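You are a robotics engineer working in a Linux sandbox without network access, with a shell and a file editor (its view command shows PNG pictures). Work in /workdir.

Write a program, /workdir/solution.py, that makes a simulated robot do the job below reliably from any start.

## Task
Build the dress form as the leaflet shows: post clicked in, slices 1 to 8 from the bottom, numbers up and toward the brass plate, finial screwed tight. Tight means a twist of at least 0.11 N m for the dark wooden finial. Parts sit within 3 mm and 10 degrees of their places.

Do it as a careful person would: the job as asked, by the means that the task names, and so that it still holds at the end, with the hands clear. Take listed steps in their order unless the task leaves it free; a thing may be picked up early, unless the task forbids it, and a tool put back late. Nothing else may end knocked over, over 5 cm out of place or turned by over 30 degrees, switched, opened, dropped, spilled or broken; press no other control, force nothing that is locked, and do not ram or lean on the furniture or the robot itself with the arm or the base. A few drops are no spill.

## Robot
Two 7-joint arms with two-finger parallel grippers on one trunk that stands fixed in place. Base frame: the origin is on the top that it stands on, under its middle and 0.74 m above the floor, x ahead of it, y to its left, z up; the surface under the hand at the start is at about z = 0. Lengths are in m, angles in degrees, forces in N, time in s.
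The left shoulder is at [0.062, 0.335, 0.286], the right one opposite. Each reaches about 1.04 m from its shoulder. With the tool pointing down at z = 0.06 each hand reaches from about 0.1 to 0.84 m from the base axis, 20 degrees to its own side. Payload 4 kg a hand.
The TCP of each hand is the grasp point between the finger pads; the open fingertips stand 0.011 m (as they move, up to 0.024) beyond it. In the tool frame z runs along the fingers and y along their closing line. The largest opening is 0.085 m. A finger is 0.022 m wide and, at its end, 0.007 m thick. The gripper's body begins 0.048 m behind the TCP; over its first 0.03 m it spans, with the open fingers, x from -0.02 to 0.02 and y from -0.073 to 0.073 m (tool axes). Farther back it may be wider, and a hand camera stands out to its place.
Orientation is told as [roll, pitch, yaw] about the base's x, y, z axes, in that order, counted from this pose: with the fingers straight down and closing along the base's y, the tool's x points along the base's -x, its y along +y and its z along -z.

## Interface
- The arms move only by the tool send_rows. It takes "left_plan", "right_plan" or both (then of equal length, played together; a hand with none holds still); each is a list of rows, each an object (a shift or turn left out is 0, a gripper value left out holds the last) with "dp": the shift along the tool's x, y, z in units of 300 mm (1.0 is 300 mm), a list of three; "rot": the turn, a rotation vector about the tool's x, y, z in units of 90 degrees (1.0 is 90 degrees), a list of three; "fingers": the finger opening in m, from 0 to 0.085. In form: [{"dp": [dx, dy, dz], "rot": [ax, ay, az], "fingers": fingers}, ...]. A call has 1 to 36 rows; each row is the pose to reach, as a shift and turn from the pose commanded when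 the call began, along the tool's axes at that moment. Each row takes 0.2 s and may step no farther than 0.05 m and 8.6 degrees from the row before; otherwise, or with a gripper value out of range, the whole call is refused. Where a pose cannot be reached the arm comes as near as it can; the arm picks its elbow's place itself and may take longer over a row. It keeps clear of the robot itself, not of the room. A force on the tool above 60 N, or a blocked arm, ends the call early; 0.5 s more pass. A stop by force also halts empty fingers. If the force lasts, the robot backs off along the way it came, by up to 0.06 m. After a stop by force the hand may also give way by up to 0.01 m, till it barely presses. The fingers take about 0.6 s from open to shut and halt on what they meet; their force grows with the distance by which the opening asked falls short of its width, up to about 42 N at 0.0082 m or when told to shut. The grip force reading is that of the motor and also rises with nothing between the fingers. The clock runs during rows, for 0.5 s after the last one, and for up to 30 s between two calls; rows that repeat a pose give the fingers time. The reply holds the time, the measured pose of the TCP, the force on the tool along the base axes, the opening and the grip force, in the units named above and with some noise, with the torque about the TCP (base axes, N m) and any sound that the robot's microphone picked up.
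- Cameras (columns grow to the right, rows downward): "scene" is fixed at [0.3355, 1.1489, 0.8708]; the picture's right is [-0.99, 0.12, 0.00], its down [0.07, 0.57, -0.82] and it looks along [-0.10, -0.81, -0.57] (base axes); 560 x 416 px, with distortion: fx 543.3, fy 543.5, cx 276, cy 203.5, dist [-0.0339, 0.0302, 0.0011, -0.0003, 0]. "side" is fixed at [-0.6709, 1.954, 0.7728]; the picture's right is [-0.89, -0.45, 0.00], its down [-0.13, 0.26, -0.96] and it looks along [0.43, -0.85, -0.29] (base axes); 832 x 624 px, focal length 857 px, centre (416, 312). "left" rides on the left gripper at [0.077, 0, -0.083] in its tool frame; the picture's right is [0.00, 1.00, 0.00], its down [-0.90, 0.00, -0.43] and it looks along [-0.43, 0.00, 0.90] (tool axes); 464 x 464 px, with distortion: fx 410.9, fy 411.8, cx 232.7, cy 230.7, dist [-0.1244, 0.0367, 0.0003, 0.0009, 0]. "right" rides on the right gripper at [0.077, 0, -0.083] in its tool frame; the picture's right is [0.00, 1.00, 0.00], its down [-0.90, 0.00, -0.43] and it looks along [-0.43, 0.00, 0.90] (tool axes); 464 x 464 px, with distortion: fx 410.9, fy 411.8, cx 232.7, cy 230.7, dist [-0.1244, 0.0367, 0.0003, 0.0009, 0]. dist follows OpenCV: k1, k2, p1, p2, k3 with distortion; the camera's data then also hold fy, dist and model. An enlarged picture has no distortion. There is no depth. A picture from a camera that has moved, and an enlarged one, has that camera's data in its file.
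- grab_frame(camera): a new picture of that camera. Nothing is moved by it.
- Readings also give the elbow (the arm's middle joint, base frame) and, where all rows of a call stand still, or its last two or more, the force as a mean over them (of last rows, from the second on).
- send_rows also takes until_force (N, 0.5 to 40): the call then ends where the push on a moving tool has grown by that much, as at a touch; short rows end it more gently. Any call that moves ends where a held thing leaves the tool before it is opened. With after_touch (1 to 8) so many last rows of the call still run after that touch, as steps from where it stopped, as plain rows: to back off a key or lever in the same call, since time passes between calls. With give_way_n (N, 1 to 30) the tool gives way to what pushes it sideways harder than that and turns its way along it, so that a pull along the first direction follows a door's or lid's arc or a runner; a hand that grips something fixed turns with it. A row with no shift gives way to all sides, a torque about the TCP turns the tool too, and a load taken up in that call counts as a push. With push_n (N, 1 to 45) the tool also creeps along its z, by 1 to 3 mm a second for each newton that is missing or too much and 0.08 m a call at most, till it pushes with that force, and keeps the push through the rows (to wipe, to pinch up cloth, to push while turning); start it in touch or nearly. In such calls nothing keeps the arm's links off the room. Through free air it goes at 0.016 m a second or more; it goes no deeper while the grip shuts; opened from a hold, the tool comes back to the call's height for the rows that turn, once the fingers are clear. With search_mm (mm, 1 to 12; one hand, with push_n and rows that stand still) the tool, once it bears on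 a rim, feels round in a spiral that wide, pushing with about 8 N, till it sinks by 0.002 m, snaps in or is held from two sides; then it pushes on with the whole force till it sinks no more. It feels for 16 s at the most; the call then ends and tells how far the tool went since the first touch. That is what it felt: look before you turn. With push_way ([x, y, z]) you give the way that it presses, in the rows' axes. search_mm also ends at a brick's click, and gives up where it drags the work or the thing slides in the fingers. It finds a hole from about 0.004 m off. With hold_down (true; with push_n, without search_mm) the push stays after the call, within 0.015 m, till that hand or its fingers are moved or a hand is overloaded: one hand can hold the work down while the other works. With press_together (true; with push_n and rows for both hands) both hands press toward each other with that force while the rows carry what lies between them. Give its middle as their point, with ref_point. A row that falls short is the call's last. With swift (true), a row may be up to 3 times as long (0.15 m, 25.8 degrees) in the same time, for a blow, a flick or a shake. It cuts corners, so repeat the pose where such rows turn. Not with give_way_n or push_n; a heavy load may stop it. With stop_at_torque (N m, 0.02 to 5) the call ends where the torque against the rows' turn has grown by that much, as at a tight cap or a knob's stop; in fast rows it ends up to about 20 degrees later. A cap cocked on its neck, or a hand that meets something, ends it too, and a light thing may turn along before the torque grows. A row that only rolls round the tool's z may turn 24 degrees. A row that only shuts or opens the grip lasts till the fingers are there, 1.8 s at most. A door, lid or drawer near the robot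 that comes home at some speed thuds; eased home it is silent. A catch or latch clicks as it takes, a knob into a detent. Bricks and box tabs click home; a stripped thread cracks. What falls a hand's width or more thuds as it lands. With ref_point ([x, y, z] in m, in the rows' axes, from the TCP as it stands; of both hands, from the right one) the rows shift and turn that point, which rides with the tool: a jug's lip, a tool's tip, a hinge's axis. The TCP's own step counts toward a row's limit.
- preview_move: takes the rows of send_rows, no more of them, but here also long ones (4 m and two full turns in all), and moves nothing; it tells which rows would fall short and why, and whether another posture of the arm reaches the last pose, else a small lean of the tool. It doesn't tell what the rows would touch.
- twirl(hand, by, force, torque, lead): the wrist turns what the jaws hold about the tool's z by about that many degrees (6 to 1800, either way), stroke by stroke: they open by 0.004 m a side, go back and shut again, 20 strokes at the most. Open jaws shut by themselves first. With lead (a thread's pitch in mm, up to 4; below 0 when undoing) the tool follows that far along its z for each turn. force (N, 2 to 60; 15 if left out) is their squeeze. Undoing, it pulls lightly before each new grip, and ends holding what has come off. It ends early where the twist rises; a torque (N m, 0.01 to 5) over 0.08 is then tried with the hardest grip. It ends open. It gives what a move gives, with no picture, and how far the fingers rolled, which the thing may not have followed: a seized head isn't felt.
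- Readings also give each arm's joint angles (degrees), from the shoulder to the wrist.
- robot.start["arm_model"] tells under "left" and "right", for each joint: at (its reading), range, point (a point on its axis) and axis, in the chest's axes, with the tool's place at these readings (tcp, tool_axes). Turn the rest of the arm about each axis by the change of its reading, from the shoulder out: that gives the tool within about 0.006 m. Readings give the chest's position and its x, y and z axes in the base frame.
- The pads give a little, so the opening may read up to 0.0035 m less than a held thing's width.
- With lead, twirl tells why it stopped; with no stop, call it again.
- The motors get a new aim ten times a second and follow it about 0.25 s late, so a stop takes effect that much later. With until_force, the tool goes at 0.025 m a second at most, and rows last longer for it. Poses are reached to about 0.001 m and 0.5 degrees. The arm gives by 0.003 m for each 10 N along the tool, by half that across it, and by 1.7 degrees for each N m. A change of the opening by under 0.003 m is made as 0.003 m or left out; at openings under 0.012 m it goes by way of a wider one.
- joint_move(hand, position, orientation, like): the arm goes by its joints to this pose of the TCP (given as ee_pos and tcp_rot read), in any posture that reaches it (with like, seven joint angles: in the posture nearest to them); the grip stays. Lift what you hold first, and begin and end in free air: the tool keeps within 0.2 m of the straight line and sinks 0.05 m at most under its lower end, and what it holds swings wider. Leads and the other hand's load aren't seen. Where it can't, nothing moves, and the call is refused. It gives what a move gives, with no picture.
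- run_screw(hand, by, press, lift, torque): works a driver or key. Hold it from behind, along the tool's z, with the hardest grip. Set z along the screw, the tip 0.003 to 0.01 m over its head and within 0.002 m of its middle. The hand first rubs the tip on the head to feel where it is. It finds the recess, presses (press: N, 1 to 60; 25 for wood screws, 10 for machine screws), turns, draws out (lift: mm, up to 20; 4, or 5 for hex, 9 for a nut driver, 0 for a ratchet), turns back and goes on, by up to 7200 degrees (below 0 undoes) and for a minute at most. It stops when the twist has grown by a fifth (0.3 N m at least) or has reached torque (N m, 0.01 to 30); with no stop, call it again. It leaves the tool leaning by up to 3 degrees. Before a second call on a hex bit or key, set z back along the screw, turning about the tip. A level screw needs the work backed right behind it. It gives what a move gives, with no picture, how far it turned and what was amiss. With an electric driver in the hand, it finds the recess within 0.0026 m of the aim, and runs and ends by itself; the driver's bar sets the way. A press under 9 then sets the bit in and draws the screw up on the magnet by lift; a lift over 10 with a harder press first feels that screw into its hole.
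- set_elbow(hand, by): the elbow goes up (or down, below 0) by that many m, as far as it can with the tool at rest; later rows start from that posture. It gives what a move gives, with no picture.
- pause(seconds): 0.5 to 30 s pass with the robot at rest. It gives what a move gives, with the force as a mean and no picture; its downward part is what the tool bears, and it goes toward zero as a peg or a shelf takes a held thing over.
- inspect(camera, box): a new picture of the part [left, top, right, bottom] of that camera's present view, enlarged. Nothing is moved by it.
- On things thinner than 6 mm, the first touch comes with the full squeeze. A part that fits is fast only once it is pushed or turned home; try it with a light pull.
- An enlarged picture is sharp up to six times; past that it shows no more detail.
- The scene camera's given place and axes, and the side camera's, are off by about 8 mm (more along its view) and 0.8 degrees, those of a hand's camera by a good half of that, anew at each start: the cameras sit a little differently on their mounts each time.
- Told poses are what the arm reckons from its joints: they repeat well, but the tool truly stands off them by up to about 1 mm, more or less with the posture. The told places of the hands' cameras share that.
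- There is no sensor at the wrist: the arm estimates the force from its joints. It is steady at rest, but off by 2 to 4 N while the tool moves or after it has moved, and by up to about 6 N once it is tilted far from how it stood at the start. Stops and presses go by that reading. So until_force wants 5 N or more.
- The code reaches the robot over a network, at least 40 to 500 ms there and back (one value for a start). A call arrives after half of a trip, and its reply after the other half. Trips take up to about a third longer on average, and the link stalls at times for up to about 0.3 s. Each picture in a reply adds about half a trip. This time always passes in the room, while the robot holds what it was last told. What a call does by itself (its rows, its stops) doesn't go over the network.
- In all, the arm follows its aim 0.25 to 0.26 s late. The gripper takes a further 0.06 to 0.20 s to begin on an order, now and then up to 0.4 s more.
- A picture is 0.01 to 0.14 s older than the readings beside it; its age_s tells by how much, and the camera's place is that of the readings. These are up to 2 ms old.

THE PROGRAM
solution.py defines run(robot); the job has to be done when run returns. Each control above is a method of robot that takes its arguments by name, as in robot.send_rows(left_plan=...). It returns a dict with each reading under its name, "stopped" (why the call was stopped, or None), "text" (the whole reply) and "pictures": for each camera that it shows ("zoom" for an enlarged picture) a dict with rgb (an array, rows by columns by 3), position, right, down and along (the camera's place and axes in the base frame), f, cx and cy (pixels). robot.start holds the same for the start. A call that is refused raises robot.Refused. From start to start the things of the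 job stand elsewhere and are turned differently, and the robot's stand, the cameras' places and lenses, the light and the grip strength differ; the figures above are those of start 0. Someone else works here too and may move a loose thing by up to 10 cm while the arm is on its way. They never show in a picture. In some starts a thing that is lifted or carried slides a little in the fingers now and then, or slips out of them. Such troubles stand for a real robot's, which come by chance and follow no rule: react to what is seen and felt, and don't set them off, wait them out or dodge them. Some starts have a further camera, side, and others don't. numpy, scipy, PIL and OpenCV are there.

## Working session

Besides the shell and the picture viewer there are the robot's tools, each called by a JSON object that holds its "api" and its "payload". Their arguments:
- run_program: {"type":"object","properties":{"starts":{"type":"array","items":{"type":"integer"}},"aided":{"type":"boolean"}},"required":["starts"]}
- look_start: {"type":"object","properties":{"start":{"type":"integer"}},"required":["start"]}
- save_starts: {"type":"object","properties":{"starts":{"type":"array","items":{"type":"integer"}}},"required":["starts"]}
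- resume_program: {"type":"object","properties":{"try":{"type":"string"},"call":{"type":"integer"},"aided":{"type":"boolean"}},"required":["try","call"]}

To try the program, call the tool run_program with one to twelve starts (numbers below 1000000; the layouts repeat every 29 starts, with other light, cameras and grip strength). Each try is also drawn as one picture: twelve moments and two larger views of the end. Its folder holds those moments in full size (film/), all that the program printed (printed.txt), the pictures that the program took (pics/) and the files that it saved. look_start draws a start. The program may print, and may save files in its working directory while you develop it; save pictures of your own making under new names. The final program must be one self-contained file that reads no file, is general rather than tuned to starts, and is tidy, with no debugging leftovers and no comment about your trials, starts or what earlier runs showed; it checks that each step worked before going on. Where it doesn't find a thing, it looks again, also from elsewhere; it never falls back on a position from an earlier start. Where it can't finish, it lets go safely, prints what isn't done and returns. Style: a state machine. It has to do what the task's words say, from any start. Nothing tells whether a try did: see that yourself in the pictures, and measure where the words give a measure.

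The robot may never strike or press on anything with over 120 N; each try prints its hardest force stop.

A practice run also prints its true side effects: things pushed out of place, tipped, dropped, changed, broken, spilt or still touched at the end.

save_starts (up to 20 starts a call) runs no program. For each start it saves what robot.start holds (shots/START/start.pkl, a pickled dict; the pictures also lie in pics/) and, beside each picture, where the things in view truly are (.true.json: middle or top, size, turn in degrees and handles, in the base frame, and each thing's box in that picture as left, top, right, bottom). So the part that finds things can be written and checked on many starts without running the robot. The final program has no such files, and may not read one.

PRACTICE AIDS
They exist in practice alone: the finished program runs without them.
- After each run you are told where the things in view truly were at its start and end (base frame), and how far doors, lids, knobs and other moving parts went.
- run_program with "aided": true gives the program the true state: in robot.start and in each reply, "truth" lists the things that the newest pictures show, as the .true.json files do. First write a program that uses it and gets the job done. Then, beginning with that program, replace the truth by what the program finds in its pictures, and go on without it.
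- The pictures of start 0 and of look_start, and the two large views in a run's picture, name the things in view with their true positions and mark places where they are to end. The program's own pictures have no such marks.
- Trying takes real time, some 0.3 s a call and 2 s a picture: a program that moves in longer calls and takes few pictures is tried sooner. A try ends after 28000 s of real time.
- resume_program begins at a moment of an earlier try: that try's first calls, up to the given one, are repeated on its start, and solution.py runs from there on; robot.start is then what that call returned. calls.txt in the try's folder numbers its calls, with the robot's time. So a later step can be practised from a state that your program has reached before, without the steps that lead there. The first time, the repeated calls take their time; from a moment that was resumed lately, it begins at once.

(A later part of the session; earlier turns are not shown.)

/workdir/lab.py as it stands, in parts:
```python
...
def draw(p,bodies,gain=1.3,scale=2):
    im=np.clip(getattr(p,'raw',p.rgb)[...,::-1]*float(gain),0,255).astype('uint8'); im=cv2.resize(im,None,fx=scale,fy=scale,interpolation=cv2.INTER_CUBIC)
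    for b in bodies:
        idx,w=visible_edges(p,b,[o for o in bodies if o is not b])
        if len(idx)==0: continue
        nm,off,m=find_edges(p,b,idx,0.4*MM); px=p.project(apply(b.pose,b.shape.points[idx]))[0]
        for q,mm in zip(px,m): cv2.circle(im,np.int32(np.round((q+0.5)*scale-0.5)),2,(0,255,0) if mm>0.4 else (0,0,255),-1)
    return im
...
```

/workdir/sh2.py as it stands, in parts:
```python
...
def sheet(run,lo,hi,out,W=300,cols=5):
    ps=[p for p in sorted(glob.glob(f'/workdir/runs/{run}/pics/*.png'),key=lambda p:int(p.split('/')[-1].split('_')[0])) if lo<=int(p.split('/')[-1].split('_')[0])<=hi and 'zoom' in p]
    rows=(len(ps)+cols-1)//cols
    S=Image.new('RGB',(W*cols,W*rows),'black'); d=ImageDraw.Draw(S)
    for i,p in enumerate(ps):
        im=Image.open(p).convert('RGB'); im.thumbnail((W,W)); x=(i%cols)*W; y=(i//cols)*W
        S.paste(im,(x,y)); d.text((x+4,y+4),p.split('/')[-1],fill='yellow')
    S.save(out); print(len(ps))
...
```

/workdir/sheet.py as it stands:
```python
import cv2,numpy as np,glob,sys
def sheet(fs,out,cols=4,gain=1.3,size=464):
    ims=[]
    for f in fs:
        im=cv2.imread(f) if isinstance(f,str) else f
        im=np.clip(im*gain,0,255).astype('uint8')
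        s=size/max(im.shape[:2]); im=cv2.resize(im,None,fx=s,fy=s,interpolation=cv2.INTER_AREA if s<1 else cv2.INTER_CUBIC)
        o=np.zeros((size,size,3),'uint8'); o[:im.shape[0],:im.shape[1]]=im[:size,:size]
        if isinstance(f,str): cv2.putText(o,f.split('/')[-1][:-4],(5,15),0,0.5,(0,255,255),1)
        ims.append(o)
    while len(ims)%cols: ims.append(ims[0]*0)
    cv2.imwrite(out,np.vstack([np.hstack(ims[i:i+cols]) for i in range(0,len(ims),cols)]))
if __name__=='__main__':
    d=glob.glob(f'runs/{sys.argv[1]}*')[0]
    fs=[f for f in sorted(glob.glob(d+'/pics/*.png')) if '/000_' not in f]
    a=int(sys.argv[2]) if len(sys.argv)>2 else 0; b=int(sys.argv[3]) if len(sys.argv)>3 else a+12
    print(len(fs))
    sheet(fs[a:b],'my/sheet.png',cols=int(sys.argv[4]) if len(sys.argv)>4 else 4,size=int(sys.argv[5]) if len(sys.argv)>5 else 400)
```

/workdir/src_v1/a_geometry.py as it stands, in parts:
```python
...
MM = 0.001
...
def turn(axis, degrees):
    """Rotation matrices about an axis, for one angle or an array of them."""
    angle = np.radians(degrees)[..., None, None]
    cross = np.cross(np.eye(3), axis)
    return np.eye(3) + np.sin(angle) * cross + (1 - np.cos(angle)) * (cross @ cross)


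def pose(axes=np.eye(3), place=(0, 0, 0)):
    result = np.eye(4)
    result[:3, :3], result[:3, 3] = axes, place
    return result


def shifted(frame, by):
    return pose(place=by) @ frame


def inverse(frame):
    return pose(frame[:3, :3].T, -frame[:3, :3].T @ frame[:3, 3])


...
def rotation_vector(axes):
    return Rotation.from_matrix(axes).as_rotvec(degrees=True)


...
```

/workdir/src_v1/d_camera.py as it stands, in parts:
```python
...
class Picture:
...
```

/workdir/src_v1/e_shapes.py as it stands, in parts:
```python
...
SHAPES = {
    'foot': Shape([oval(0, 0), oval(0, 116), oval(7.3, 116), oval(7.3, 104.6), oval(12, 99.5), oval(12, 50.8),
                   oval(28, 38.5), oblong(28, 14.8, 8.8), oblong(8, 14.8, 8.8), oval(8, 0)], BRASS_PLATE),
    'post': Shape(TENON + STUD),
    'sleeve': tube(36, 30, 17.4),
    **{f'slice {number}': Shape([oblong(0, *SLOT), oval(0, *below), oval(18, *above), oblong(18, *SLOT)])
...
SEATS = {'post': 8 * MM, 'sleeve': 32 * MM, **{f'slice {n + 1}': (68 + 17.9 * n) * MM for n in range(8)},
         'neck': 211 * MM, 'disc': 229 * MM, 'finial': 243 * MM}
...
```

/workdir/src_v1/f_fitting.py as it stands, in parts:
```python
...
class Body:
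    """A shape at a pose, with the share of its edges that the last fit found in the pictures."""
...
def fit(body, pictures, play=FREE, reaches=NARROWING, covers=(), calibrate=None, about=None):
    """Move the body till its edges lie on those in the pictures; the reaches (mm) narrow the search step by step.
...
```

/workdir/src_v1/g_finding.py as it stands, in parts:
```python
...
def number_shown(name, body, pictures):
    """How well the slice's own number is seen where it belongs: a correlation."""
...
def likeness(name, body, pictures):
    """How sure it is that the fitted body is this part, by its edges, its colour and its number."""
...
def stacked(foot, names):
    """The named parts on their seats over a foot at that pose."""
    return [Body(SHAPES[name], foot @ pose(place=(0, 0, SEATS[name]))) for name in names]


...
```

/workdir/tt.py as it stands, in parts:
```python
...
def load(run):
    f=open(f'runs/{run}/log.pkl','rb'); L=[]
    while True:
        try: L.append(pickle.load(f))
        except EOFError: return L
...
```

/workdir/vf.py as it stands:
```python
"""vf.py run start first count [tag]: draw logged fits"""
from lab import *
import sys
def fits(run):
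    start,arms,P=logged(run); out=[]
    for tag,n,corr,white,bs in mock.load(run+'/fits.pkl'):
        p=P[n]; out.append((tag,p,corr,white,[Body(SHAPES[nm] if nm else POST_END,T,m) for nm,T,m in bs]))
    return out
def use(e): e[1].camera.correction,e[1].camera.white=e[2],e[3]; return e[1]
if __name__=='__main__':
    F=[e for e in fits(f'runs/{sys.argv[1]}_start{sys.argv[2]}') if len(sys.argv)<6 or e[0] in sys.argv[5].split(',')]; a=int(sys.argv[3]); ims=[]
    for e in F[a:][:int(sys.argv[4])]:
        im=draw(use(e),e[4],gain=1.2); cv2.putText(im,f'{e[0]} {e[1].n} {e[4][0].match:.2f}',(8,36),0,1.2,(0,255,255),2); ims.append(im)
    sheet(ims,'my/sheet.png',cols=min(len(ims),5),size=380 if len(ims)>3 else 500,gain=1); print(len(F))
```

```bash
cd /workdir && cat lab.py; cat runs/035_start188/pics/385_zoom.json; grep -E "SEATED|^top|^cal" runs/036_start188/log.txt | tail -30; grep -n -E "TROUBLE|STATE|PLAN|REFUSED|^look" runs/036_start190/log.txt | sed -n 20,75p | cut -c1-250
```

```text
"""Offline helpers: load the sources and logged pictures."""
import glob, types, pickle, mock, cv2, numpy as np
exec(compile(''.join(open(f).read() for f in sorted(glob.glob('/workdir/src/[a-z]_*.py'))),'src_all','exec'))
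np.set_printoptions(precision=4, suppress=True, linewidth=200)
from sheet import sheet
def logged(path):
    L=mock.load(path+'/log.pkl'); start=L[0][2]
    link=Link(types.SimpleNamespace(start=start)); arms={h:Arm(link,h) for h in('left','right')}
    out=[]; tag=None
    for i,(n,k,r) in enumerate(L):
        if n=='note': tag=r[0]
        elif n=='inspect':
            z=r['pictures']['zoom']
            if np.ndim(z['rgb'])<3: z['rgb']=cv2.imdecode(z['rgb'],1)
            a=arms[k['camera']]; p=Picture(r['pictures']['zoom'],a.camera,a.opening); p.tag=tag; p.raw=np.asarray(r['pictures']['zoom']['rgb']); p.n=len(out); out.append(p)
        elif 'left_ee_pos' in r: link.readings=r
    return start,arms,out
def draw(p,bodies,gain=1.3,scale=2):
    im=np.clip(getattr(p,'raw',p.rgb)[...,::-1]*float(gain),0,255).astype('uint8'); im=cv2.resize(im,None,fx=scale,fy=scale,interpolation=cv2.INTER_CUBIC)
    for b in bodies:
        idx,w=visible_edges(p,b,[o for o in bodies if o is not b])
        if len(idx)==0: continue
        nm,off,m=find_edges(p,b,idx,0.4*MM); px=p.project(apply(b.pose,b.shape.points[idx]))[0]
        for q,mm in zip(px,m): cv2.circle(im,np.int32(np.round((q+0.5)*scale-0.5)),2,(0,255,0) if mm>0.4 else (0,0,255),-1)
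    return im
def tune(make,par,groups,reaches,calibrate=False,sigma=3.0,play=FREE,fixed=()):
    """groups: list of (body,[pictures]); joint Gauss-Newton on shape parameters, poses marginalised."""
    names=[n for n in par if n not in fixed]; par=dict(par)
    for reach in reaches:
        S=make(**par); D=[(make(**{**par,n:par[n]-1e-4}),) for n in names]
        D=[(d[0].points-S.points)/-1e-4 if len(d[0].points)==len(S.points) else None for d in D]
        if any(d is None for d in D):
            par={k:(v if k in fixed else v+np.random.uniform(-.01,.01)) for k,v in par.items()}; continue
        H=np.eye(len(names))/sigma**2; g=np.zeros(len(names))
        for body,pics in groups:
            body.shape=S; fit(body,pics,play,(max(reach,1),reach,reach))
            cams=list({p.camera for p in pics}) if calibrate else []
            N=6*(1+len(pics)+len(cams)); st=1/np.concatenate([play]+[JITTER]*len(pics)+[MOUNT]*len(cams))**2
            R=[];E=[];M=[]
            for j,p in enumerate(pics):
                idx,w=visible_edges(p,body)
                if len(idx)<4: continue
                nm,off,m=find_edges(p,body,idx,reach*MM*1.3)
                rel=inverse(p.frame)@body.pose; loc=apply(rel,S.points[idx])
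                pull=np.column_stack([nm,-(nm*loc[:,:2]).sum(1)/loc[:,2]]); bp=pull@rel[:3,:3]
                row=np.zeros((len(idx),N+len(names)))
                row[:,:6]=np.hstack([bp,np.radians(np.cross(S.points[idx],bp))])
                cj=-np.hstack([pull,np.radians(np.cross(loc,pull))]); row[:,6+6*j:12+6*j]=cj
                if calibrate: c=6*(1+len(pics)+cams.index(p.camera)); row[:,c:c+6]=cj
                for k,d in enumerate(D): row[:,N+k]=(d[idx]*bp).sum(1)
                R.append(row);E.append(off*loc[:,2]/p.focal);M.append(m*w)
            R=np.vstack(R);E=np.concatenate(E);M=np.concatenate(M)
            tr=M/(1+(E/(reach*MM))**2)/EDGE_NOISE**2
            A=(R.T*tr)@R; b=R.T@(tr*E); A[:N,:N]+=np.diag(st)
            K=np.linalg.solve(A[:N,:N],np.column_stack([A[:N,N:],b[:N]]))
            H+=A[N:,N:]-A[N:,:N]@K[:,:-1]; g+=b[N:]-A[N:,:N]@K[:,-1]
        step=np.linalg.solve(H,g); sd=np.sqrt(np.diag(np.linalg.inv(H)))
        for n,s in zip(names,step): par[n]+=s
    print(' '.join(f'{n}={par[n]:.2f}({s:.2f})' for n,s in zip(names,sd)),'match',np.round([b.match for b,_ in groups],2))
    return par
def true_name(t,T):
    n=t['name']
    if 'slice' in n:
        key=(round(t['size'][0]*1000),round(t['size'][1]*1000))
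        foot=[x for x in T if 'foot' in x['name']][0]
        if key==(90,58): return 'slice 2' if t['centre'][1]>foot['centre'][1] else 'slice 1'
        return 'slice %d'%{(80,52):3,(66,46):4,(78,56):5,(82,56):6,(92,54):7,(92,44):8}[key]
    for w in ('foot','sleeve','neck disc','neck','metal post','finial','leaflet'):
        if w in n: return {'neck disc':'disc','metal post':'post'}.get(w,w)
    return n

def data008():
    cal=pickle.load(open('/workdir/my/cal.pkl','rb')); D={}
    for st in cal:
        start,arms,P=logged(f'/workdir/runs/008_start{st}')
        for h,a in arms.items():
            a.camera.correction=cal[st][h]
            lg=np.log(np.vstack([p.rgb[:250].reshape(-1,3) for p in P if p.tag=='survey' and p.camera is a.camera])+2)
            a.camera.white=np.exp(np.median(lg-lg[:,1:2],axis=0)+np.median(lg[:,1]))
        for p in P: p.name=true_name(p.tag,start['truth']) if isinstance(p.tag,dict) else p.tag
        D[st]=(start,P)
    return D
{"position": [0.2377, -0.1117, 0.3723], "right": [-0.9993, 0.0359, -0.0063], "down": [0.0306, 0.919, 0.3929], "along": [0.0199, 0.3925, -0.9195], "f": 725.2, "cx": 222.4, "cy": 255.4, "age_s": 0.105}cal right [ 0.002  -0.0031 -0.0108] [-0.1205  0.0836  0.1506] [ 0.2406 -0.0411 -0.    ]
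cal left [-0.0014  0.0045 -0.0045] [ 0.2176 -0.1294  0.0243] [ 0.2404 -0.0405  0.    ]
top 0.68 [ 0.4309 -0.8834  0.    ] -0.9
SEATED post 0.82 [-0.3166  0.8806 -0.2733] [-0.1515  0.2304 -1.3831]
top 0.65 [ 0.3041 -0.0006  0.    ] -1.2
SEATED sleeve 0.9 [0.7088 0.0239 1.4341] [-0.0971  0.1611  1.0095]
top 0.71 [0.2322 0.5199 0.    ] 0.1
SEATED slice 1 0.84 [0.6226 0.1886 0.9033] [ 0.3587 -0.0612  0.0277]
top 0.72 [ 0.2304 -1.39    0.    ] -0.6
SEATED slice 2 0.81 [0.4958 2.0477 0.9917] [0.3205 0.011  0.2468]
top 0.71 [ 0.1717 -0.4767  0.    ] -0.4
SEATED slice 3 0.75 [0.2502 2.0094 1.1258] [ 0.1348 -0.0327  0.5512]
top 0.7 [0.1007 0.1128 0.    ] -0.4
SEATED slice 4 0.78 [0.5982 0.9568 0.7938] [ 0.186  -0.1541  0.3364]
top 0.73 [-0.685  -0.2069  0.    ] 0.6
SEATED slice 5 0.85 [ 0.1405 -0.5     1.1161] [-0.0246  0.0082  0.1754]
top 0.68 [0.4184 1.2034 0.    ] 0.1
SEATED slice 6 0.85 [0.1291 0.8221 1.6053] [-0.5156  0.1445  1.2745]
top 0.69 [0.3184 0.2522 0.    ] 0.8
SEATED slice 7 0.76 [0.3124 0.7026 1.1382] [-0.1413  0.0226  0.0976]
top 0.8 [-0.4891 -0.2205  0.    ] 0.2
SEATED slice 8 0.65 [ 0.5187 -0.3788  1.5882] [ 0.0045  0.6018 -0.2026]
top 0.73 [-0.1571  0.118   0.    ] -0.1
SEATED neck 0.82 [-0.2774  0.2554  1.4062] [-0.0462 -0.0966 -0.0062]
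top 0.73 [-0.0906  0.7749  0.    ] 0.3
SEATED disc 0.85 [ 0.0409 -0.5944  1.3224] [0.031  0.1059 2.0964]
top 0.64 [-0.4851 -0.3526  0.    ] -0.1
SEATED finial 0.75 [ 0.4856 -0.4269 -0.6434] [0.2837 0.0831 2.8137]
SEATED finial 0.77 [-0.0561 -0.5182 -1.5188] [ 0.0714 -0.1533  0.8304]
SEATED finial 0.75 [-0.2172 -0.5353 -0.7179] [-0.4169 -1.0774 -0.3159]
138:STATE approach post 113
147:look 0.76 [-0.7735  1.0645 -0.0004] [-0.0003  0.0017 -0.0268] tilt 94
148:STATE take post 121
155:STATE carry post 126
162:STATE click_in post 130
172:STATE leave post 137
177:STATE tick_off post 140
178:STATE choose post 140
179:PLAN sleeve right lean -40 cost 11 rest None [-5.5844 -0.     27.1845] 0.046
180:STATE approach sleeve 140
185:look 0.9 [-0.156  0.523  0.   ] [0. 0. 0.] tilt 0
186:STATE take sleeve 144
193:STATE carry sleeve 149
200:STATE thread sleeve 153
208:STATE leave sleeve 159
213:STATE tick_off sleeve 162
214:STATE choose sleeve 162
215:PLAN slice 1 right lean -45 cost 38 rest None [-4.7576  1.     21.7084] 0.074
216:STATE approach slice 1 162
222:look 0.04 [-2.461  -0.7524  1.9711] [-1.0571 -2.8892  0.9185] tilt 12
223:TROUBLE slice 1 it does not lie where it did
224:STATE recover slice 1 167
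225:STATE choose slice 1 167
226:STATE search slice 1 167
233:STATE choose slice 1 173
234:PLAN slice 1 left lean 5 cost 231 rest [0.501  0.3305 0.    ] [-0.3937  1.     19.9087] 0.074
235:STATE approach slice 1 173
238:TROUBLE slice 1 no clear way for the left arm
239:STATE recover slice 1 175
240:STATE choose slice 1 175
241:PLAN slice 1 left lean 10 cost 377 rest [0.501  0.3305 0.    ] [-0.7843  1.     20.6607] 0.074
242:STATE approach slice 1 175
244:TROUBLE slice 1 no clear way for the left arm
245:STATE recover slice 1 176
246:STATE choose slice 1 176
247:PLAN slice 1 left lean 5 cost 514 rest [0.501  0.3305 0.    ] [-0.3937  1.     19.9087] 0.074
248:STATE approach slice 1 176
250:TROUBLE slice 1 no clear way for the left arm
251:STATE recover slice 1 177
252:STATE choose slice 1 177
253:PLAN slice 1 left lean -15 cost 632 rest [0.501  0.3305 0.    ] [-1.169   1.     21.2668] 0.074
254:STATE approach slice 1 177
260:look 0.85 [ 0.2968 -0.1552  0.    ] [ 0.      0.     -0.0758] tilt 0
261:STATE take slice 1 182
266:STATE put_down slice 1 186
267:   REFUSED joint_move it found no way there; nothing moved
280:STATE choose slice 1 196
281:PLAN slice 1 right lean -40 cost 25 rest None [-2.9033  1.     21.9892] 0.074
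282:STATE approach slice 1 196
291:look 0.84 [-0.2227 -0.2774  0.    ] [ 0.      0.     -0.0582] tilt 0
292:STATE take slice 1 204
299:STATE carry slice 1 209
306:STATE thread slice 1 213
313:STATE leave slice 1 218
318:STATE tick_off slice 1 221
319:STATE choose slice 1 221
```

```bash
cd /workdir && sed -n 140,301p src/j_planning.py; cat src/b_kinematics.py
```

```text
        return np.where(np.minimum(beside, below) > -slack, 8000 * np.maximum(0.005 - beside, 0), np.inf)

    def bare_grasps(self, name, frame, stretch, azimuths):
        """Tool poses that bring the pads on a stretch of the part's axis, clear of the floor; their costs and width."""
        shape, (low, high, extra) = SHAPES[name], stretch
        heights = np.linspace(low, high, 9) * MM
        block = min(shape.blocks, key=lambda block: abs(block.frame[2, 3] - heights[4]) - block.half[2])
        width = 2 * block.half[0 if azimuths[0] == 90 else 1]
        frame = frame @ (slanting_axis(shape) if name in SLIPPERY else pose(place=block.frame[:3, 3] * (1, 1, 0)))
        line, tip = apply(frame, heights[:, None] * Z), tip_reach(width)
        axes = (frame[:3, :3] @ hand_axes(np.array(azimuths)[:, None], np.arange(-180, 180, 5)[None])).reshape(-1, 3, 3)
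        axes = axes[(axes[:, 2, 2] < -0.15) & (np.abs(axes[:, 2, 1]) < 0.5)]
        corners = np.array(list(itertools.product((-PAD_WIDTH / 2, PAD_WIDTH / 2), (-1, 1), [tip])))
        corners[:, 1] *= width / 2 + PAD_THICKNESS + 4 * MM
        tools = []
        for depth, spare in itertools.product((3, 8, 13), (0, 2, 5)):
            tool = np.tile(np.eye(4), (len(axes), 1, 1))
            tool[:, :3, :3], tool[:, :3, 3] = axes, line[4] - (tip - depth * MM) * axes[:, :, 2]
            ends = np.einsum('nij,kj->nki', axes, corners) + tool[:, None, :3, 3]
            lack = (self.table.floor(ends) + TIP_ROOM - ends[..., 2]).max(axis=1, initial=0) + spare * MM
            tool[:, :3, 3] += upward(tool) * (lack / upward(tool)[:, 2])[:, None]
            tools.append(tool)
        tools = np.concatenate(tools)
        cover = pad_cover(tools, line, tip)
        cost = extra + 120 * (1 - cover) + 60 * np.abs(tools[:, 2, 1]) + 15 * (1 + tools[:, 2, 2])
        leans = np.degrees(np.arccos(np.clip(-tools[:, :3, 2] @ frame[:3, 2], -1, 1)))
        cost += SLIPPERY.get(name, 0) * np.maximum(leans - 20, 0) * (frame[2, 2] > 0.5)
        return tools[cover > 0.35], cost[cover > 0.35], width

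    def grasps(self, name, body):
        """The ways to take the part that keep clear of all else, the cheapest first."""
        frame, found = handy_pose(name, body), []
        itself = Body(body.shape, frame).solids
        sides = [np.arange(0, 360, 20)] if name in ROUND else [(0, 180), (90, 270)] if name == 'post' else [(0, 180)]
        for stretch, azimuths in itertools.product(HOLDS[name], sides):
            tools, cost, width = self.bare_grasps(name, frame, stretch, azimuths)
            cost += self.crowding(name, tools, width)
            cost[ball_gaps(tools, hand_balls(width + 4 * MM + body.shape.taper / 2), itself) < 0] = np.inf
            for spread, extra in ((0.016, 0), (0.008, 15)):
                opening, rating = max(width, 0.014) + spread, cost + extra
                for back in (0, 0.012, 0.03):
                    clear = np.flatnonzero(np.isfinite(rating))
                    way = backed(tools[clear], back)
                    rating[clear] += self.crowding(name, way, opening) / 2
                    rating[clear[ball_gaps(way, hand_balls(opening), itself) < 2 * MM]] = np.inf
                for tool, price in zip(tools[np.isfinite(rating)], rating[np.isfinite(rating)]):
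                    on_part = inverse(frame) @ tool
                    if name in ROUND:
                        on_part = pose(turn(Z, 90 - heading(on_part[:3, 1]))) @ on_part
                    price += 150 * sum(sameness(tool, old) for part, old in self.tried if part == name)
                    found.append(Grasp(tool, on_part, width, opening, price))
                cost = np.where(rating < cost + extra + 8, np.inf, cost)
        return sorted(found, key=lambda grasp: grasp.cost)

    def seat_path(self, name, seated, on_part):
        """Lookout, over the form, on the seat, and drawn back."""
        tool = seated @ on_part
        top = apply(self.table.foot.pose, (0, 0, SHAPES['foot'].height if name == 'post' else POST_TOP))
        return [lookout(name, seated, on_part, top), shifted(tool, (top[2] - SEATS[name]) * Z), tool, withdrawn(tool)]

    @staticmethod
    def rest_path(tool):
        return [shifted(tool, HOVER * Z), tool, backed(tool, HOVER)]

    def goal_costs(self, name, grasps, goals, slack=0.0):
        """What it costs the hand to bring the part to each goal pose with each grasp: [grasp, goal]."""
        costs = np.full((len(grasps), len(goals)), np.inf)
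        for width in {grasp.width for grasp in grasps}:
            rows = [row for row, grasp in enumerate(grasps) if grasp.width == width]
            tools = (goals @ np.array([grasps[row].on_part for row in rows])[:, None]).reshape(-1, 4, 4)
            cost = np.where(tools[:, 2, 2] < 0.1, 0.0, np.inf)
            for opening in (width, width + RELEASE):
                cost[np.isfinite(cost)] += self.crowding(name, tools[np.isfinite(cost)], opening, slack) / 2
            costs[rows] = cost.reshape(len(rows), -1)
        return costs

    def posture_costs(self, arm, name, paths):
        solids = self.table.solids(name) + self.crew.other(arm).parked_solids
        return arm.rate_postures(np.array(paths), solids)[0].min(axis=1) if paths else np.zeros(0)

    def carries(self, name, grasps, goals, goal_path, most):
        """The plans that take the part to one of the goals, the cheapest first; only the most likely are tried."""
        alike = {}
        for grasp in grasps:
            alike.setdefault((grasp.width, *np.round(grasp.on_part[:3].ravel(), 3) + 0.0), grasp)
        costs = dict(zip(alike, self.goal_costs(name, list(alike.values()), goals)))
        rated = [(grasp, (grasp.width, *np.round(grasp.on_part[:3].ravel(), 3) + 0.0)) for grasp in grasps]
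        chosen = {}
        for grasp, key in sorted(rated, key=lambda entry: entry[0].cost + costs[entry[1]].min()):
            if np.isfinite(costs[key].min()):
                roughly = np.round(np.append(grasp.tool[:3, :3], 5 * grasp.tool[:3, 3]), 1) + 0.0
                chosen.setdefault(tuple(roughly), (grasp, key))
        chosen, plans = list(chosen.values())[:400], []
        for arm in self.crew.arms:
            picks = self.posture_costs(arm, name, [[backed(g.tool, HOVER), g.tool] for g, _ in chosen])
            order = np.argsort(picks + [grasp.cost + costs[key].min() for grasp, key in chosen])
            known = {}
            for pick, (grasp, key) in ((picks[index], chosen[index]) for index in order if np.isfinite(picks[index])):
                usable = np.flatnonzero(np.isfinite(costs[key]))
                if key not in known and sum(map(len, known.values())) < most:
                    paths = [goal_path(name, goals[i], grasp.on_part) for i in usable]
                    known[key] = self.posture_costs(arm, name, paths)
                plans += [Plan(arm, grasp, goals[i], grasp.cost + pick + costs[key][i] + place)
                          for i, place in zip(usable, known.get(key, [])) if np.isfinite(place)]
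        return sorted(plans, key=lambda plan: plan.cost)

    def plan(self, name, body, rests=2):
        """The next carry of a part on its way to its seat, with so many rests between at the most; or None."""
        grasps = self.grasps(name, body)
        final = [grasp for grasp in grasps if suits_seat(name, grasp.on_part)]
        direct = self.carries(name, final, seat_poses(name, self.table.seat(name)), self.seat_path, 150)
        options = [Plan(plan.arm, plan.grasp, None, plan.cost) for plan in direct[:1]]
        if rests and not (options and options[0].cost < GOOD_ENOUGH):
            for further, tilts in enumerate(rest_tilts(name)):
                options += self.by_way_of_rest(name, grasps, tilts, min(further, rests - 1))
                if options:
                    break
        return min(options, key=lambda plan: plan.cost, default=None)

    def to_free_spot(self, name, grasps, attitudes):
        """The plans that put the part down at a roomy place in one of the attitudes, turned any way."""
        shape, solids = SHAPES[name], self.table.hindrances(name)
        goals = [resting(shape, turn(Z, yaw) @ axes, spot, spot[2]).pose
                 for spot in self.table.free_spots(name, 4) for yaw in range(0, 360, 30) for axes in attitudes]
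        goals = np.array([goal for goal in goals if distances(apply(goal, shape.points[::9]), solids).min() > 0.01])
        if not len(goals):
            return []
        return self.carries(name, grasps[:900], goals, lambda _, rest, on_part: self.rest_path(rest @ on_part), 500)

    def out_of_corner(self, name, body):
        """A plan that only gets the part to where there is more room, as it lies; or None."""
        return next(iter(self.to_free_spot(name, self.grasps(name, body), [handy_pose(name, body)[:3, :3]])), None)

    def slides(self, name, body):
        """The paths (above, on, moved) on which the shut fingertips can drag a hemmed-in part to more room."""
        table, points = self.table, apply(body.pose, body.shape.points[::5])
        solids = table.hindrances(name) + table.foot.solids + MAST + [arm.kinematics.column for arm in self.crew.arms]
        ways = direction(np.arange(0, 360, 15))[:, None] * np.linspace(0, SLIDE, 9)[:, None]
        moved = points + ways[:, :, None]
        room, sunk = distances(moved, solids).min(axis=2), (table.floor(moved, 0) - moved[..., 2]).max(axis=2)
        free = (room > np.minimum(room[:, :1], 4 * MM) - MM) & (sunk < np.maximum(sunk[:, :1], 0) + 2 * MM)
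        gain = np.cumprod(free, axis=1) * (room - room[:, :1])
        if gain.max() < 5 * MM:
            return []
        way, top = ways.reshape(-1, 3)[gain.argmax()], points[points[:, 2] > points[:, 2].max() - 3 * MM].mean(axis=0)
        axes = hand_axes(np.arange(0, 360, 30)[:, None], np.array([0, -20, 20])[None]).reshape(-1, 3, 3)
        tools = np.array([pose(tool_axes, top - tip_reach(0) * tool_axes[:, 2]) for tool_axes in axes])
        clear = self.crowding(name, tools, 0) + self.crowding(name, shifted(tools, way), 0)
        return [[shifted(tool, HOVER * Z), tool, shifted(tool, way)] for tool in tools[clear < clear.min() + 20]]

    def by_way_of_rest(self, name, grasps, tilts, rests):
        attitudes = [turn(Y, tilt) @ turn(Z, roll) for tilt in tilts for roll in ((0, 90) if name == 'post' else (0,))]
        options, tried = [], []
        for plan in self.to_free_spot(name, grasps, attitudes):
            body = self.table.settled(name, Body(SHAPES[name], plan.rest))
            look = np.append(body.middle, body.pose[:3, 2] if name in ROUND else body.pose[:3, :3])
            if len(options) < 3 and len(tried) < 10 and all(np.abs(look - old).max() > 0.1 for old in tried):
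                tried.append(look)
                onward = self.plan(name, body, rests)
                if onward:
                    options.append(Plan(plan.arm, plan.grasp, plan.rest, plan.cost + onward.cost / 2 + DETOUR))
        return options

# --------------------------------------------------------------------------------------------------------------
# The robot's shape and kinematics
# --------------------------------------------------------------------------------------------------------------

WIDEST = 0.085
CAMERA_PLACE = np.array([0.077, 0.0, -0.083])
CAMERA_LEAN = 25.6
MAST = [rod((0.05, 0, 0), (-0.11, 0, 0.85), 0.03), Solid(pose(place=(0.04, 0, 0.03)), (0.09, 0.06, 0.045))]
SWIVELS = np.arange(-80.0, 81.0, 16.0)
JOINT_MARGIN = 7.0
LINK_MARGIN = 0.015


def tip_reach(opening):
    """How far the fingertips stand beyond the TCP."""
    return 0.024 - 0.057 + np.sqrt(0.057 ** 2 - (0.005 + 0.369 * opening) ** 2)


def hand_balls(opening):
    """Balls (x, y, z, radius; tool frame) that fill the gripper, its cameras and the wrist."""
    tip, half = tip_reach(opening), opening / 2
    crank = np.radians(39 - 46 * opening / WIDEST)
    knuckle = (0.0306 + 0.03 * np.cos(crank), 0.0317 * np.sin(crank) - 0.0835)
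    outer_link = np.linspace((half + 0.024, tip - 0.052), knuckle, 4)
    inner_link = np.linspace((half + 0.009, tip - 0.046), (0.0132, -0.0775), 4)[:3]
    quarter = [(0.0102, half + y, tip - 0.0008, 0.0008) for y in (0.0008, 0.0067)]
    quarter += [(x, half + 0.0038, tip - back, 0.0038) for x in (0.0025, 0.0075) for back in (0.0038, 0.010)]
    quarter += [(0.005, half + 0.007, tip - back, 0.007) for back in (0.016, 0.027, 0.038)]
    quarter += [(0.006, y, z, 0.009) for y, z in outer_link] + [(0.012, y, z, 0.009) for y, z in inner_link]
    side = quarter + [(-x, y, z, radius) for x, y, z, radius in quarter]
    side += [(0, 0.036, -0.083, 0.019), (0, 0.018, -0.072, 0.021), (0.060, 0.029, -0.157, 0.023),
             (-0.045, 0.008, -0.095, 0.011), (-0.045, 0.008, -0.114, 0.011),
             (0.088, 0.006, -0.095, 0.010), (0.091, 0.006, -0.108, 0.010)]
    middle = [(0, 0, -0.066, 0.019), (0, 0, -0.095, 0.024), (0.076, 0, -0.103, 0.015), (0.060, 0, -0.157, 0.023)]
    middle += [(x, 0, -0.053, 0.005) for x in (-0.014, 0.014)] + [(x, 0, -0.102, 0.017) for x in (0.033, 0.056)]
    middle += [(0, 0, z, 0.040) for z in (-0.135, -0.165, -0.195, -0.225)]
    return np.array(side + [(x, -y, z, radius) for x, y, z, radius in side] + middle)


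def ball_gaps(frames, balls, solids):
    """The least gap between the solids and the balls, for each of the frames that carry the balls."""
    centres = np.einsum('nij,kj->nki', frames[:, :3, :3], balls[:, :3]) + frames[:, None, :3, 3]
    return (distances(centres, solids) - balls[:, 3]).min(axis=1)


def euler_zyz(axes, flip):
    first = np.arctan2(flip * axes[..., 1, 2], flip * axes[..., 0, 2])
    second = flip * np.arccos(np.clip(axes[..., 2, 2], -1, 1))
    third = np.arctan2(flip * axes[..., 2, 1], -flip * axes[..., 2, 0])
    return np.degrees(np.stack([first, second, third], axis=-1))


class Kinematics:
    """Forward and inverse kinematics of one arm, for whole arrays of postures at once."""

    def __init__(self, model, chest):
        self.limits = np.array(model['range'], float)
        self.axes = unit(np.array(model['axis']) @ chest[:3, :3].T)
        self.points = apply(chest, model['point'])
        self.tool = chest @ pose(np.array(model['tool_axes']).T, model['tcp'])
        tool, points, axes = self.forward(-np.array(model['at'])[None])
        self.tool, self.points, self.axes = tool[0], points[0], axes[0]
        self.signs = np.sign([axis[1 if i % 2 else 2] for i, axis in enumerate(self.axes)])
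        self.shoulder = np.append(self.points[0, :2], self.points[1, 2])
        self.upper, self.fore = self.points[3, 2] - self.points[1, 2], self.points[5, 2] - self.points[3, 2]
        self.hand = self.tool[2, 3] - self.points[5, 2]
        self.column = rod(self.shoulder * (1, 1, 0), self.shoulder + 0.04 * Z, 0.05)

    def forward(self, joints):
        """Tool poses, and the points and axes of the joints."""
        axes, place = np.tile(np.eye(3), (len(joints), 1, 1)), np.zeros((len(joints), 3))
        joint_points, joint_axes = [], []
        for axis, point, angle in zip(self.axes, self.points, joints.T):
            joint_points.append(axes @ point + place)
            joint_axes.append(axes @ axis)
            axes = axes @ turn(axis, angle)
            place = joint_points[-1] - axes @ point
        tool = np.tile(np.eye(4), (len(joints), 1, 1))
        tool[:, :3, :3], tool[:, :3, 3] = axes @ self.tool[:3, :3], axes @ self.tool[:3, 3] + place
        return tool, np.stack(joint_points, axis=1), np.stack(joint_axes, axis=1)

    def postures(self, frames):
        """Joint angles [frame, way, joint] for each way to hold elbow, shoulder and wrist; NaN where there are none."""
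        ways = np.array(list(itertools.product(SWIVELS, (1, -1), (1, -1))))
        goals = np.repeat(frames, len(ways), axis=0)
        swivel, shoulder_flip, wrist_flip = np.tile(ways, (len(frames), 1)).T
        wrist = goals[:, :3, 3] - self.hand * goals[:, :3, 2]
        for _ in range(3):
            joints = self._solve(wrist, goals[:, :3, :3], np.radians(swivel), shoulder_flip, wrist_flip)
            miss = goals[:, :3, 3] - self.forward(joints)[0][:, :3, 3]
            wrist = wrist + miss
        joints[(np.linalg.norm(miss, axis=1) > 0.006) | (self.slack(joints) < JOINT_MARGIN)] = np.nan
        return joints.reshape(len(frames), len(ways), 7)

    def _solve(self, wrist, tool_axes, swivel, shoulder_flip, wrist_flip):
        line = unit(wrist - self.shoulder)
        span = np.clip(np.linalg.norm(wrist - self.shoulder, axis=1), 0.15, self.upper + self.fore - 0.004)[:, None]
        sideways = unit(np.cross(Z, line))
        outward = np.cos(swivel)[:, None] * np.cross(line, sideways) + np.sin(swivel)[:, None] * sideways
        along = (span ** 2 + self.upper ** 2 - self.fore ** 2) / (2 * span)
        elbow = along * line + np.sqrt(self.upper ** 2 - along ** 2) * outward
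        upper, fore = unit(elbow), unit(span * line - elbow)
        hinge = self.signs[3] * unit(np.cross(upper, fore))
        bend = self.signs[3] * np.degrees(np.arccos(np.clip((upper * fore).sum(axis=1), -1, 1)))
        upper_axes = np.stack([np.cross(hinge, upper), hinge, upper], axis=2)
        wrist_axes = (upper_axes @ turn(Y, bend)).transpose(0, 2, 1) @ tool_axes @ self.tool[:3, :3].T
        return self.signs * np.column_stack([euler_zyz(upper_axes, shoulder_flip), bend,
                                             euler_zyz(wrist_axes, wrist_flip)])

    def slack(self, joints):
        return np.minimum(joints - self.limits[:, 0], self.limits[:, 1] - joints).min(axis=-1)

    def gaps(self, joints, solids):
        """Tool poses, and the least gap between the arm's links and the solids or the robot itself."""
        tool, points, _ = self.forward(joints)
        shoulder, elbow, wrist = points[:, 1, None], points[:, 3, None], points[:, 5, None]
        share = np.linspace(0, 1, 8)[:, None]
        upper, fore = shoulder + share[3:] * (elbow - shoulder), elbow + share * (wrist - elbow)
        hand = wrist + share * (tool[:, None, :3, 3] - wrist)
        links = distances(np.concatenate([upper, fore, hand[:, :3]], axis=1), solids + MAST) - 0.052
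        column = distances(np.concatenate([fore[:, 5:], hand], axis=1), [self.column]) - 0.06
        folded = np.linalg.norm(upper[:, :, None] - hand[:, None, 2:], axis=3) - 0.12
        return tool, np.minimum.reduce([links.min(axis=1), column.min(axis=1), folded.min(axis=(1, 2))])

    def solids(self, joints):
        """The arm as an obstacle for the other one."""
        tool, points, _ = (value[0] for value in self.forward(joints[None]))
        shoulder, elbow, wrist = points[1], points[3], points[5]
        hand = Solid(tool @ pose(place=(0.022, 0, -0.078)), (0.082, 0.076, 0.102), 0.04)
        return [self.column, hand] + [rod(a - 0.04 * unit(b - a), b + 0.04 * unit(b - a), 0.055) for a, b in
                                      ((shoulder, elbow), (elbow, wrist), (wrist, apply(tool, (0, 0, -0.18))))]
```

```bash
cd /workdir && cat > t50.py <<'E'
from lab import *
import json, sys
from vf import fits
def saved(run, number, ref, hand, opening):
    """A picture saved by a final-build run, with the calibration of a logged run on the same start."""
    F=fits('runs/'+ref); e=[e for e in F if e[1].camera.arm.name==hand][-1]
    cam=e[1].camera; cam.correction,cam.white=e[2],e[3]
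    d=json.load(open(f'runs/{run}/pics/{number:03d}_zoom.json')); d['rgb']=cv2.imread(f'runs/{run}/pics/{number:03d}_zoom.png')[...,::-1]
    p=Picture(d,cam,opening); p.raw=d['rgb']; return p
if __name__=='__main__':
    ims=[]
    for run,n,ref,hand,op,xy,yaw in (('035_start188',385,'036_start188','right',0.052,(0.2406,-0.0411),-92),('035_start188',385,'036_start188','left',0.052,(0.2406,-0.0411),-92),('035_start190',477,'036_start190','left',0.052,(0.3525,-0.132),145)):
        p=saved(run,n,ref,hand,op)
        foot=pose(turn(Z,yaw),(*xy,0)); built=list(SEATS)[:9]
        form=[Body(SHAPES['foot'],foot)]+stacked(foot,built); seat=foot@pose(place=(0,0,SEATS['slice 8']))
        for dx,dy in ((0,0),(1,0),(-1,0),(0,1),(0,-1),(0,2),(0,-2),(2,0),(-2,0)):
            ex=Body(SHAPES['slice 8'],shifted(seat,np.array([dx,dy,0])*MM))
            b=fit(Body(ex.shape,ex.pose),[p],(0.005,0.005,0.005,2,2,10),covers=form)
            print(run,hand,dx,dy,round(b.match,2),(b.middle-ex.middle)*1000,rotation_vector((inverse(ex.pose)@b.pose)[:3,:3]),'num',round(number_shown('slice 8',b,[p]),2),'like',round(likeness('slice 8',b,[p]),2))
            if (dx,dy)==(0,0): ims+= [draw(p,[b]+form[1:2],1.2),draw(p,[ex]+form[1:2],1.2)]
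    sheet(ims,'my/sheet.png',cols=3,size=560,gain=1)
E
python3 t50.py; cat runs/035_start188/pics/376_zoom.json; cat runs/035_start190/pics/477_zoom.json
```

```text
035_start188 right 0 0 0.28 [-1.219  -1.8651 -0.5707] [0.1806 0.7078 1.5861] num 0.0 like 0.06
035_start188 right 1 0 0.22 [-2.4408 -2.4608  0.7398] [-0.4242  0.4579  1.8301] num 0.0 like 0.04
035_start188 right -1 0 0.22 [-0.2999 -2.1216  0.1076] [0.2593 0.6364 2.2363] num 0.0 like 0.04
035_start188 right 0 1 0.25 [-1.219  -3.0358 -0.1061] [0.5314 0.6043 2.5702] num 0.0 like 0.05
035_start188 right 0 -1 0.22 [-1.3386 -1.0807  0.0809] [0.1024 0.7537 1.959 ] num 0.0 like 0.04
035_start188 right 0 2 0.27 [-1.1988 -3.8842 -0.2381] [0.7364 0.7958 2.8437] num 0.0 like 0.05
035_start188 right 0 -2 0.22 [-1.3092 -0.3072  0.2139] [0.0761 0.3101 1.5109] num 0.0 like 0.04
035_start188 right 2 0 0.29 [-3.1033 -2.2092 -0.5834] [ 0.18   -0.5868  0.7165] num 0.0 like 0.06
035_start188 right -2 0 0.26 [-0.2169 -2.2267 -0.5887] [-0.4289 -1.0545  3.2058] num 0.0 like 0.05
035_start188 left 0 0 0.69 [ 0.2274 -1.0421  3.7963] [-0.8975 -0.1525 -0.1077] num 0.49 like 0.47
035_start188 left 1 0 0.69 [-0.7609 -1.0532  3.8025] [-0.9672 -0.1174 -0.1053] num 0.5 like 0.48
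035_start188 left -1 0 0.68 [ 1.2376 -1.0609  3.7633] [-0.9279 -0.0933 -0.1179] num 0.53 like 0.49
035_start188 left 0 1 0.68 [ 0.2318 -2.0597  3.7818] [-0.9093 -0.1165 -0.1069] num 0.52 like 0.49
035_start188 left 0 -1 0.68 [ 0.2331 -0.0613  3.7949] [-0.9538 -0.0675 -0.0938] num 0.52 like 0.49
035_start188 left 0 2 0.69 [ 0.2301 -3.024   3.8469] [-0.9043 -0.2367 -0.1036] num 0.44 like 0.44
035_start188 left 0 -2 0.69 [0.2307 0.9584 3.8357] [-0.9413 -0.1804 -0.1094] num 0.47 like 0.46
035_start188 left 2 0 0.67 [-1.7617 -1.0873  3.7516] [-0.9442 -0.0223 -0.108 ] num 0.56 like 0.51
035_start188 left -2 0 0.68 [ 2.2356 -1.0574  3.7937] [-0.9533 -0.1032 -0.1119] num 0.51 like 0.49
035_start190 left 0 0 0.51 [ 0.6342 -1.9627  7.5476] [ 1.0632 -0.2049 -0.0239] num 0.37 like 0.29
035_start190 left 1 0 0.53 [-0.498  -0.8779  8.449 ] [ 0.7052 -0.1718 -0.0961] num 0.33 like 0.28
035_start190 left -1 0 0.53 [ 1.634  -1.9009  7.5816] [ 0.9841 -0.2269 -0.0577] num 0.38 like 0.3
035_start190 left 0 1 0.13 [ 1.0006 -3.3943  1.1359] [ 0.3914 -0.2323  0.3587] num 0.0 like 0.03
035_start190 left 0 -1 0.52 [ 0.6973 -1.3145  7.208 ] [ 0.9398 -0.1421 -0.1286] num 0.41 like 0.32
035_start190 left 0 2 0.1 [-0.7005 -0.7704  1.2482] [-0.1702  0.8412  2.6879] num 0.01 like 0.02
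035_start190 left 0 -2 0.52 [0.5752 0.3735 7.8502] [ 1.0978 -0.2388  0.0451] num 0.33 like 0.28
035_start190 left 2 0 0.13 [-0.9754 -2.5019  1.0587] [ 0.44   -0.5263  0.4013] num 0.0 like 0.03
035_start190 left -2 0 0.52 [ 2.6146 -1.6981  7.7319] [ 0.8709 -0.2282 -0.0626] num 0.37 like 0.29
{"position": [0.2404, -0.0481, 0.373], "right": [-0.9996, 0.0283, -0.0072], "down": [0.0232, 0.9196, 0.3922], "along": [0.0177, 0.3918, -0.9199], "f": 1048.0, "cx": 218.2, "cy": 613.7, "age_s": 0.117}{"position": [0.3485, 0.1606, 0.4688], "right": [0.4931, -0.6829, 0.539], "down": [-0.8699, -0.3949, 0.2953], "along": [0.0112, -0.6146, -0.7888], "f": 1529.4, "cx": 0.1, "cy": 104.0, "age_s": 0.022}
```

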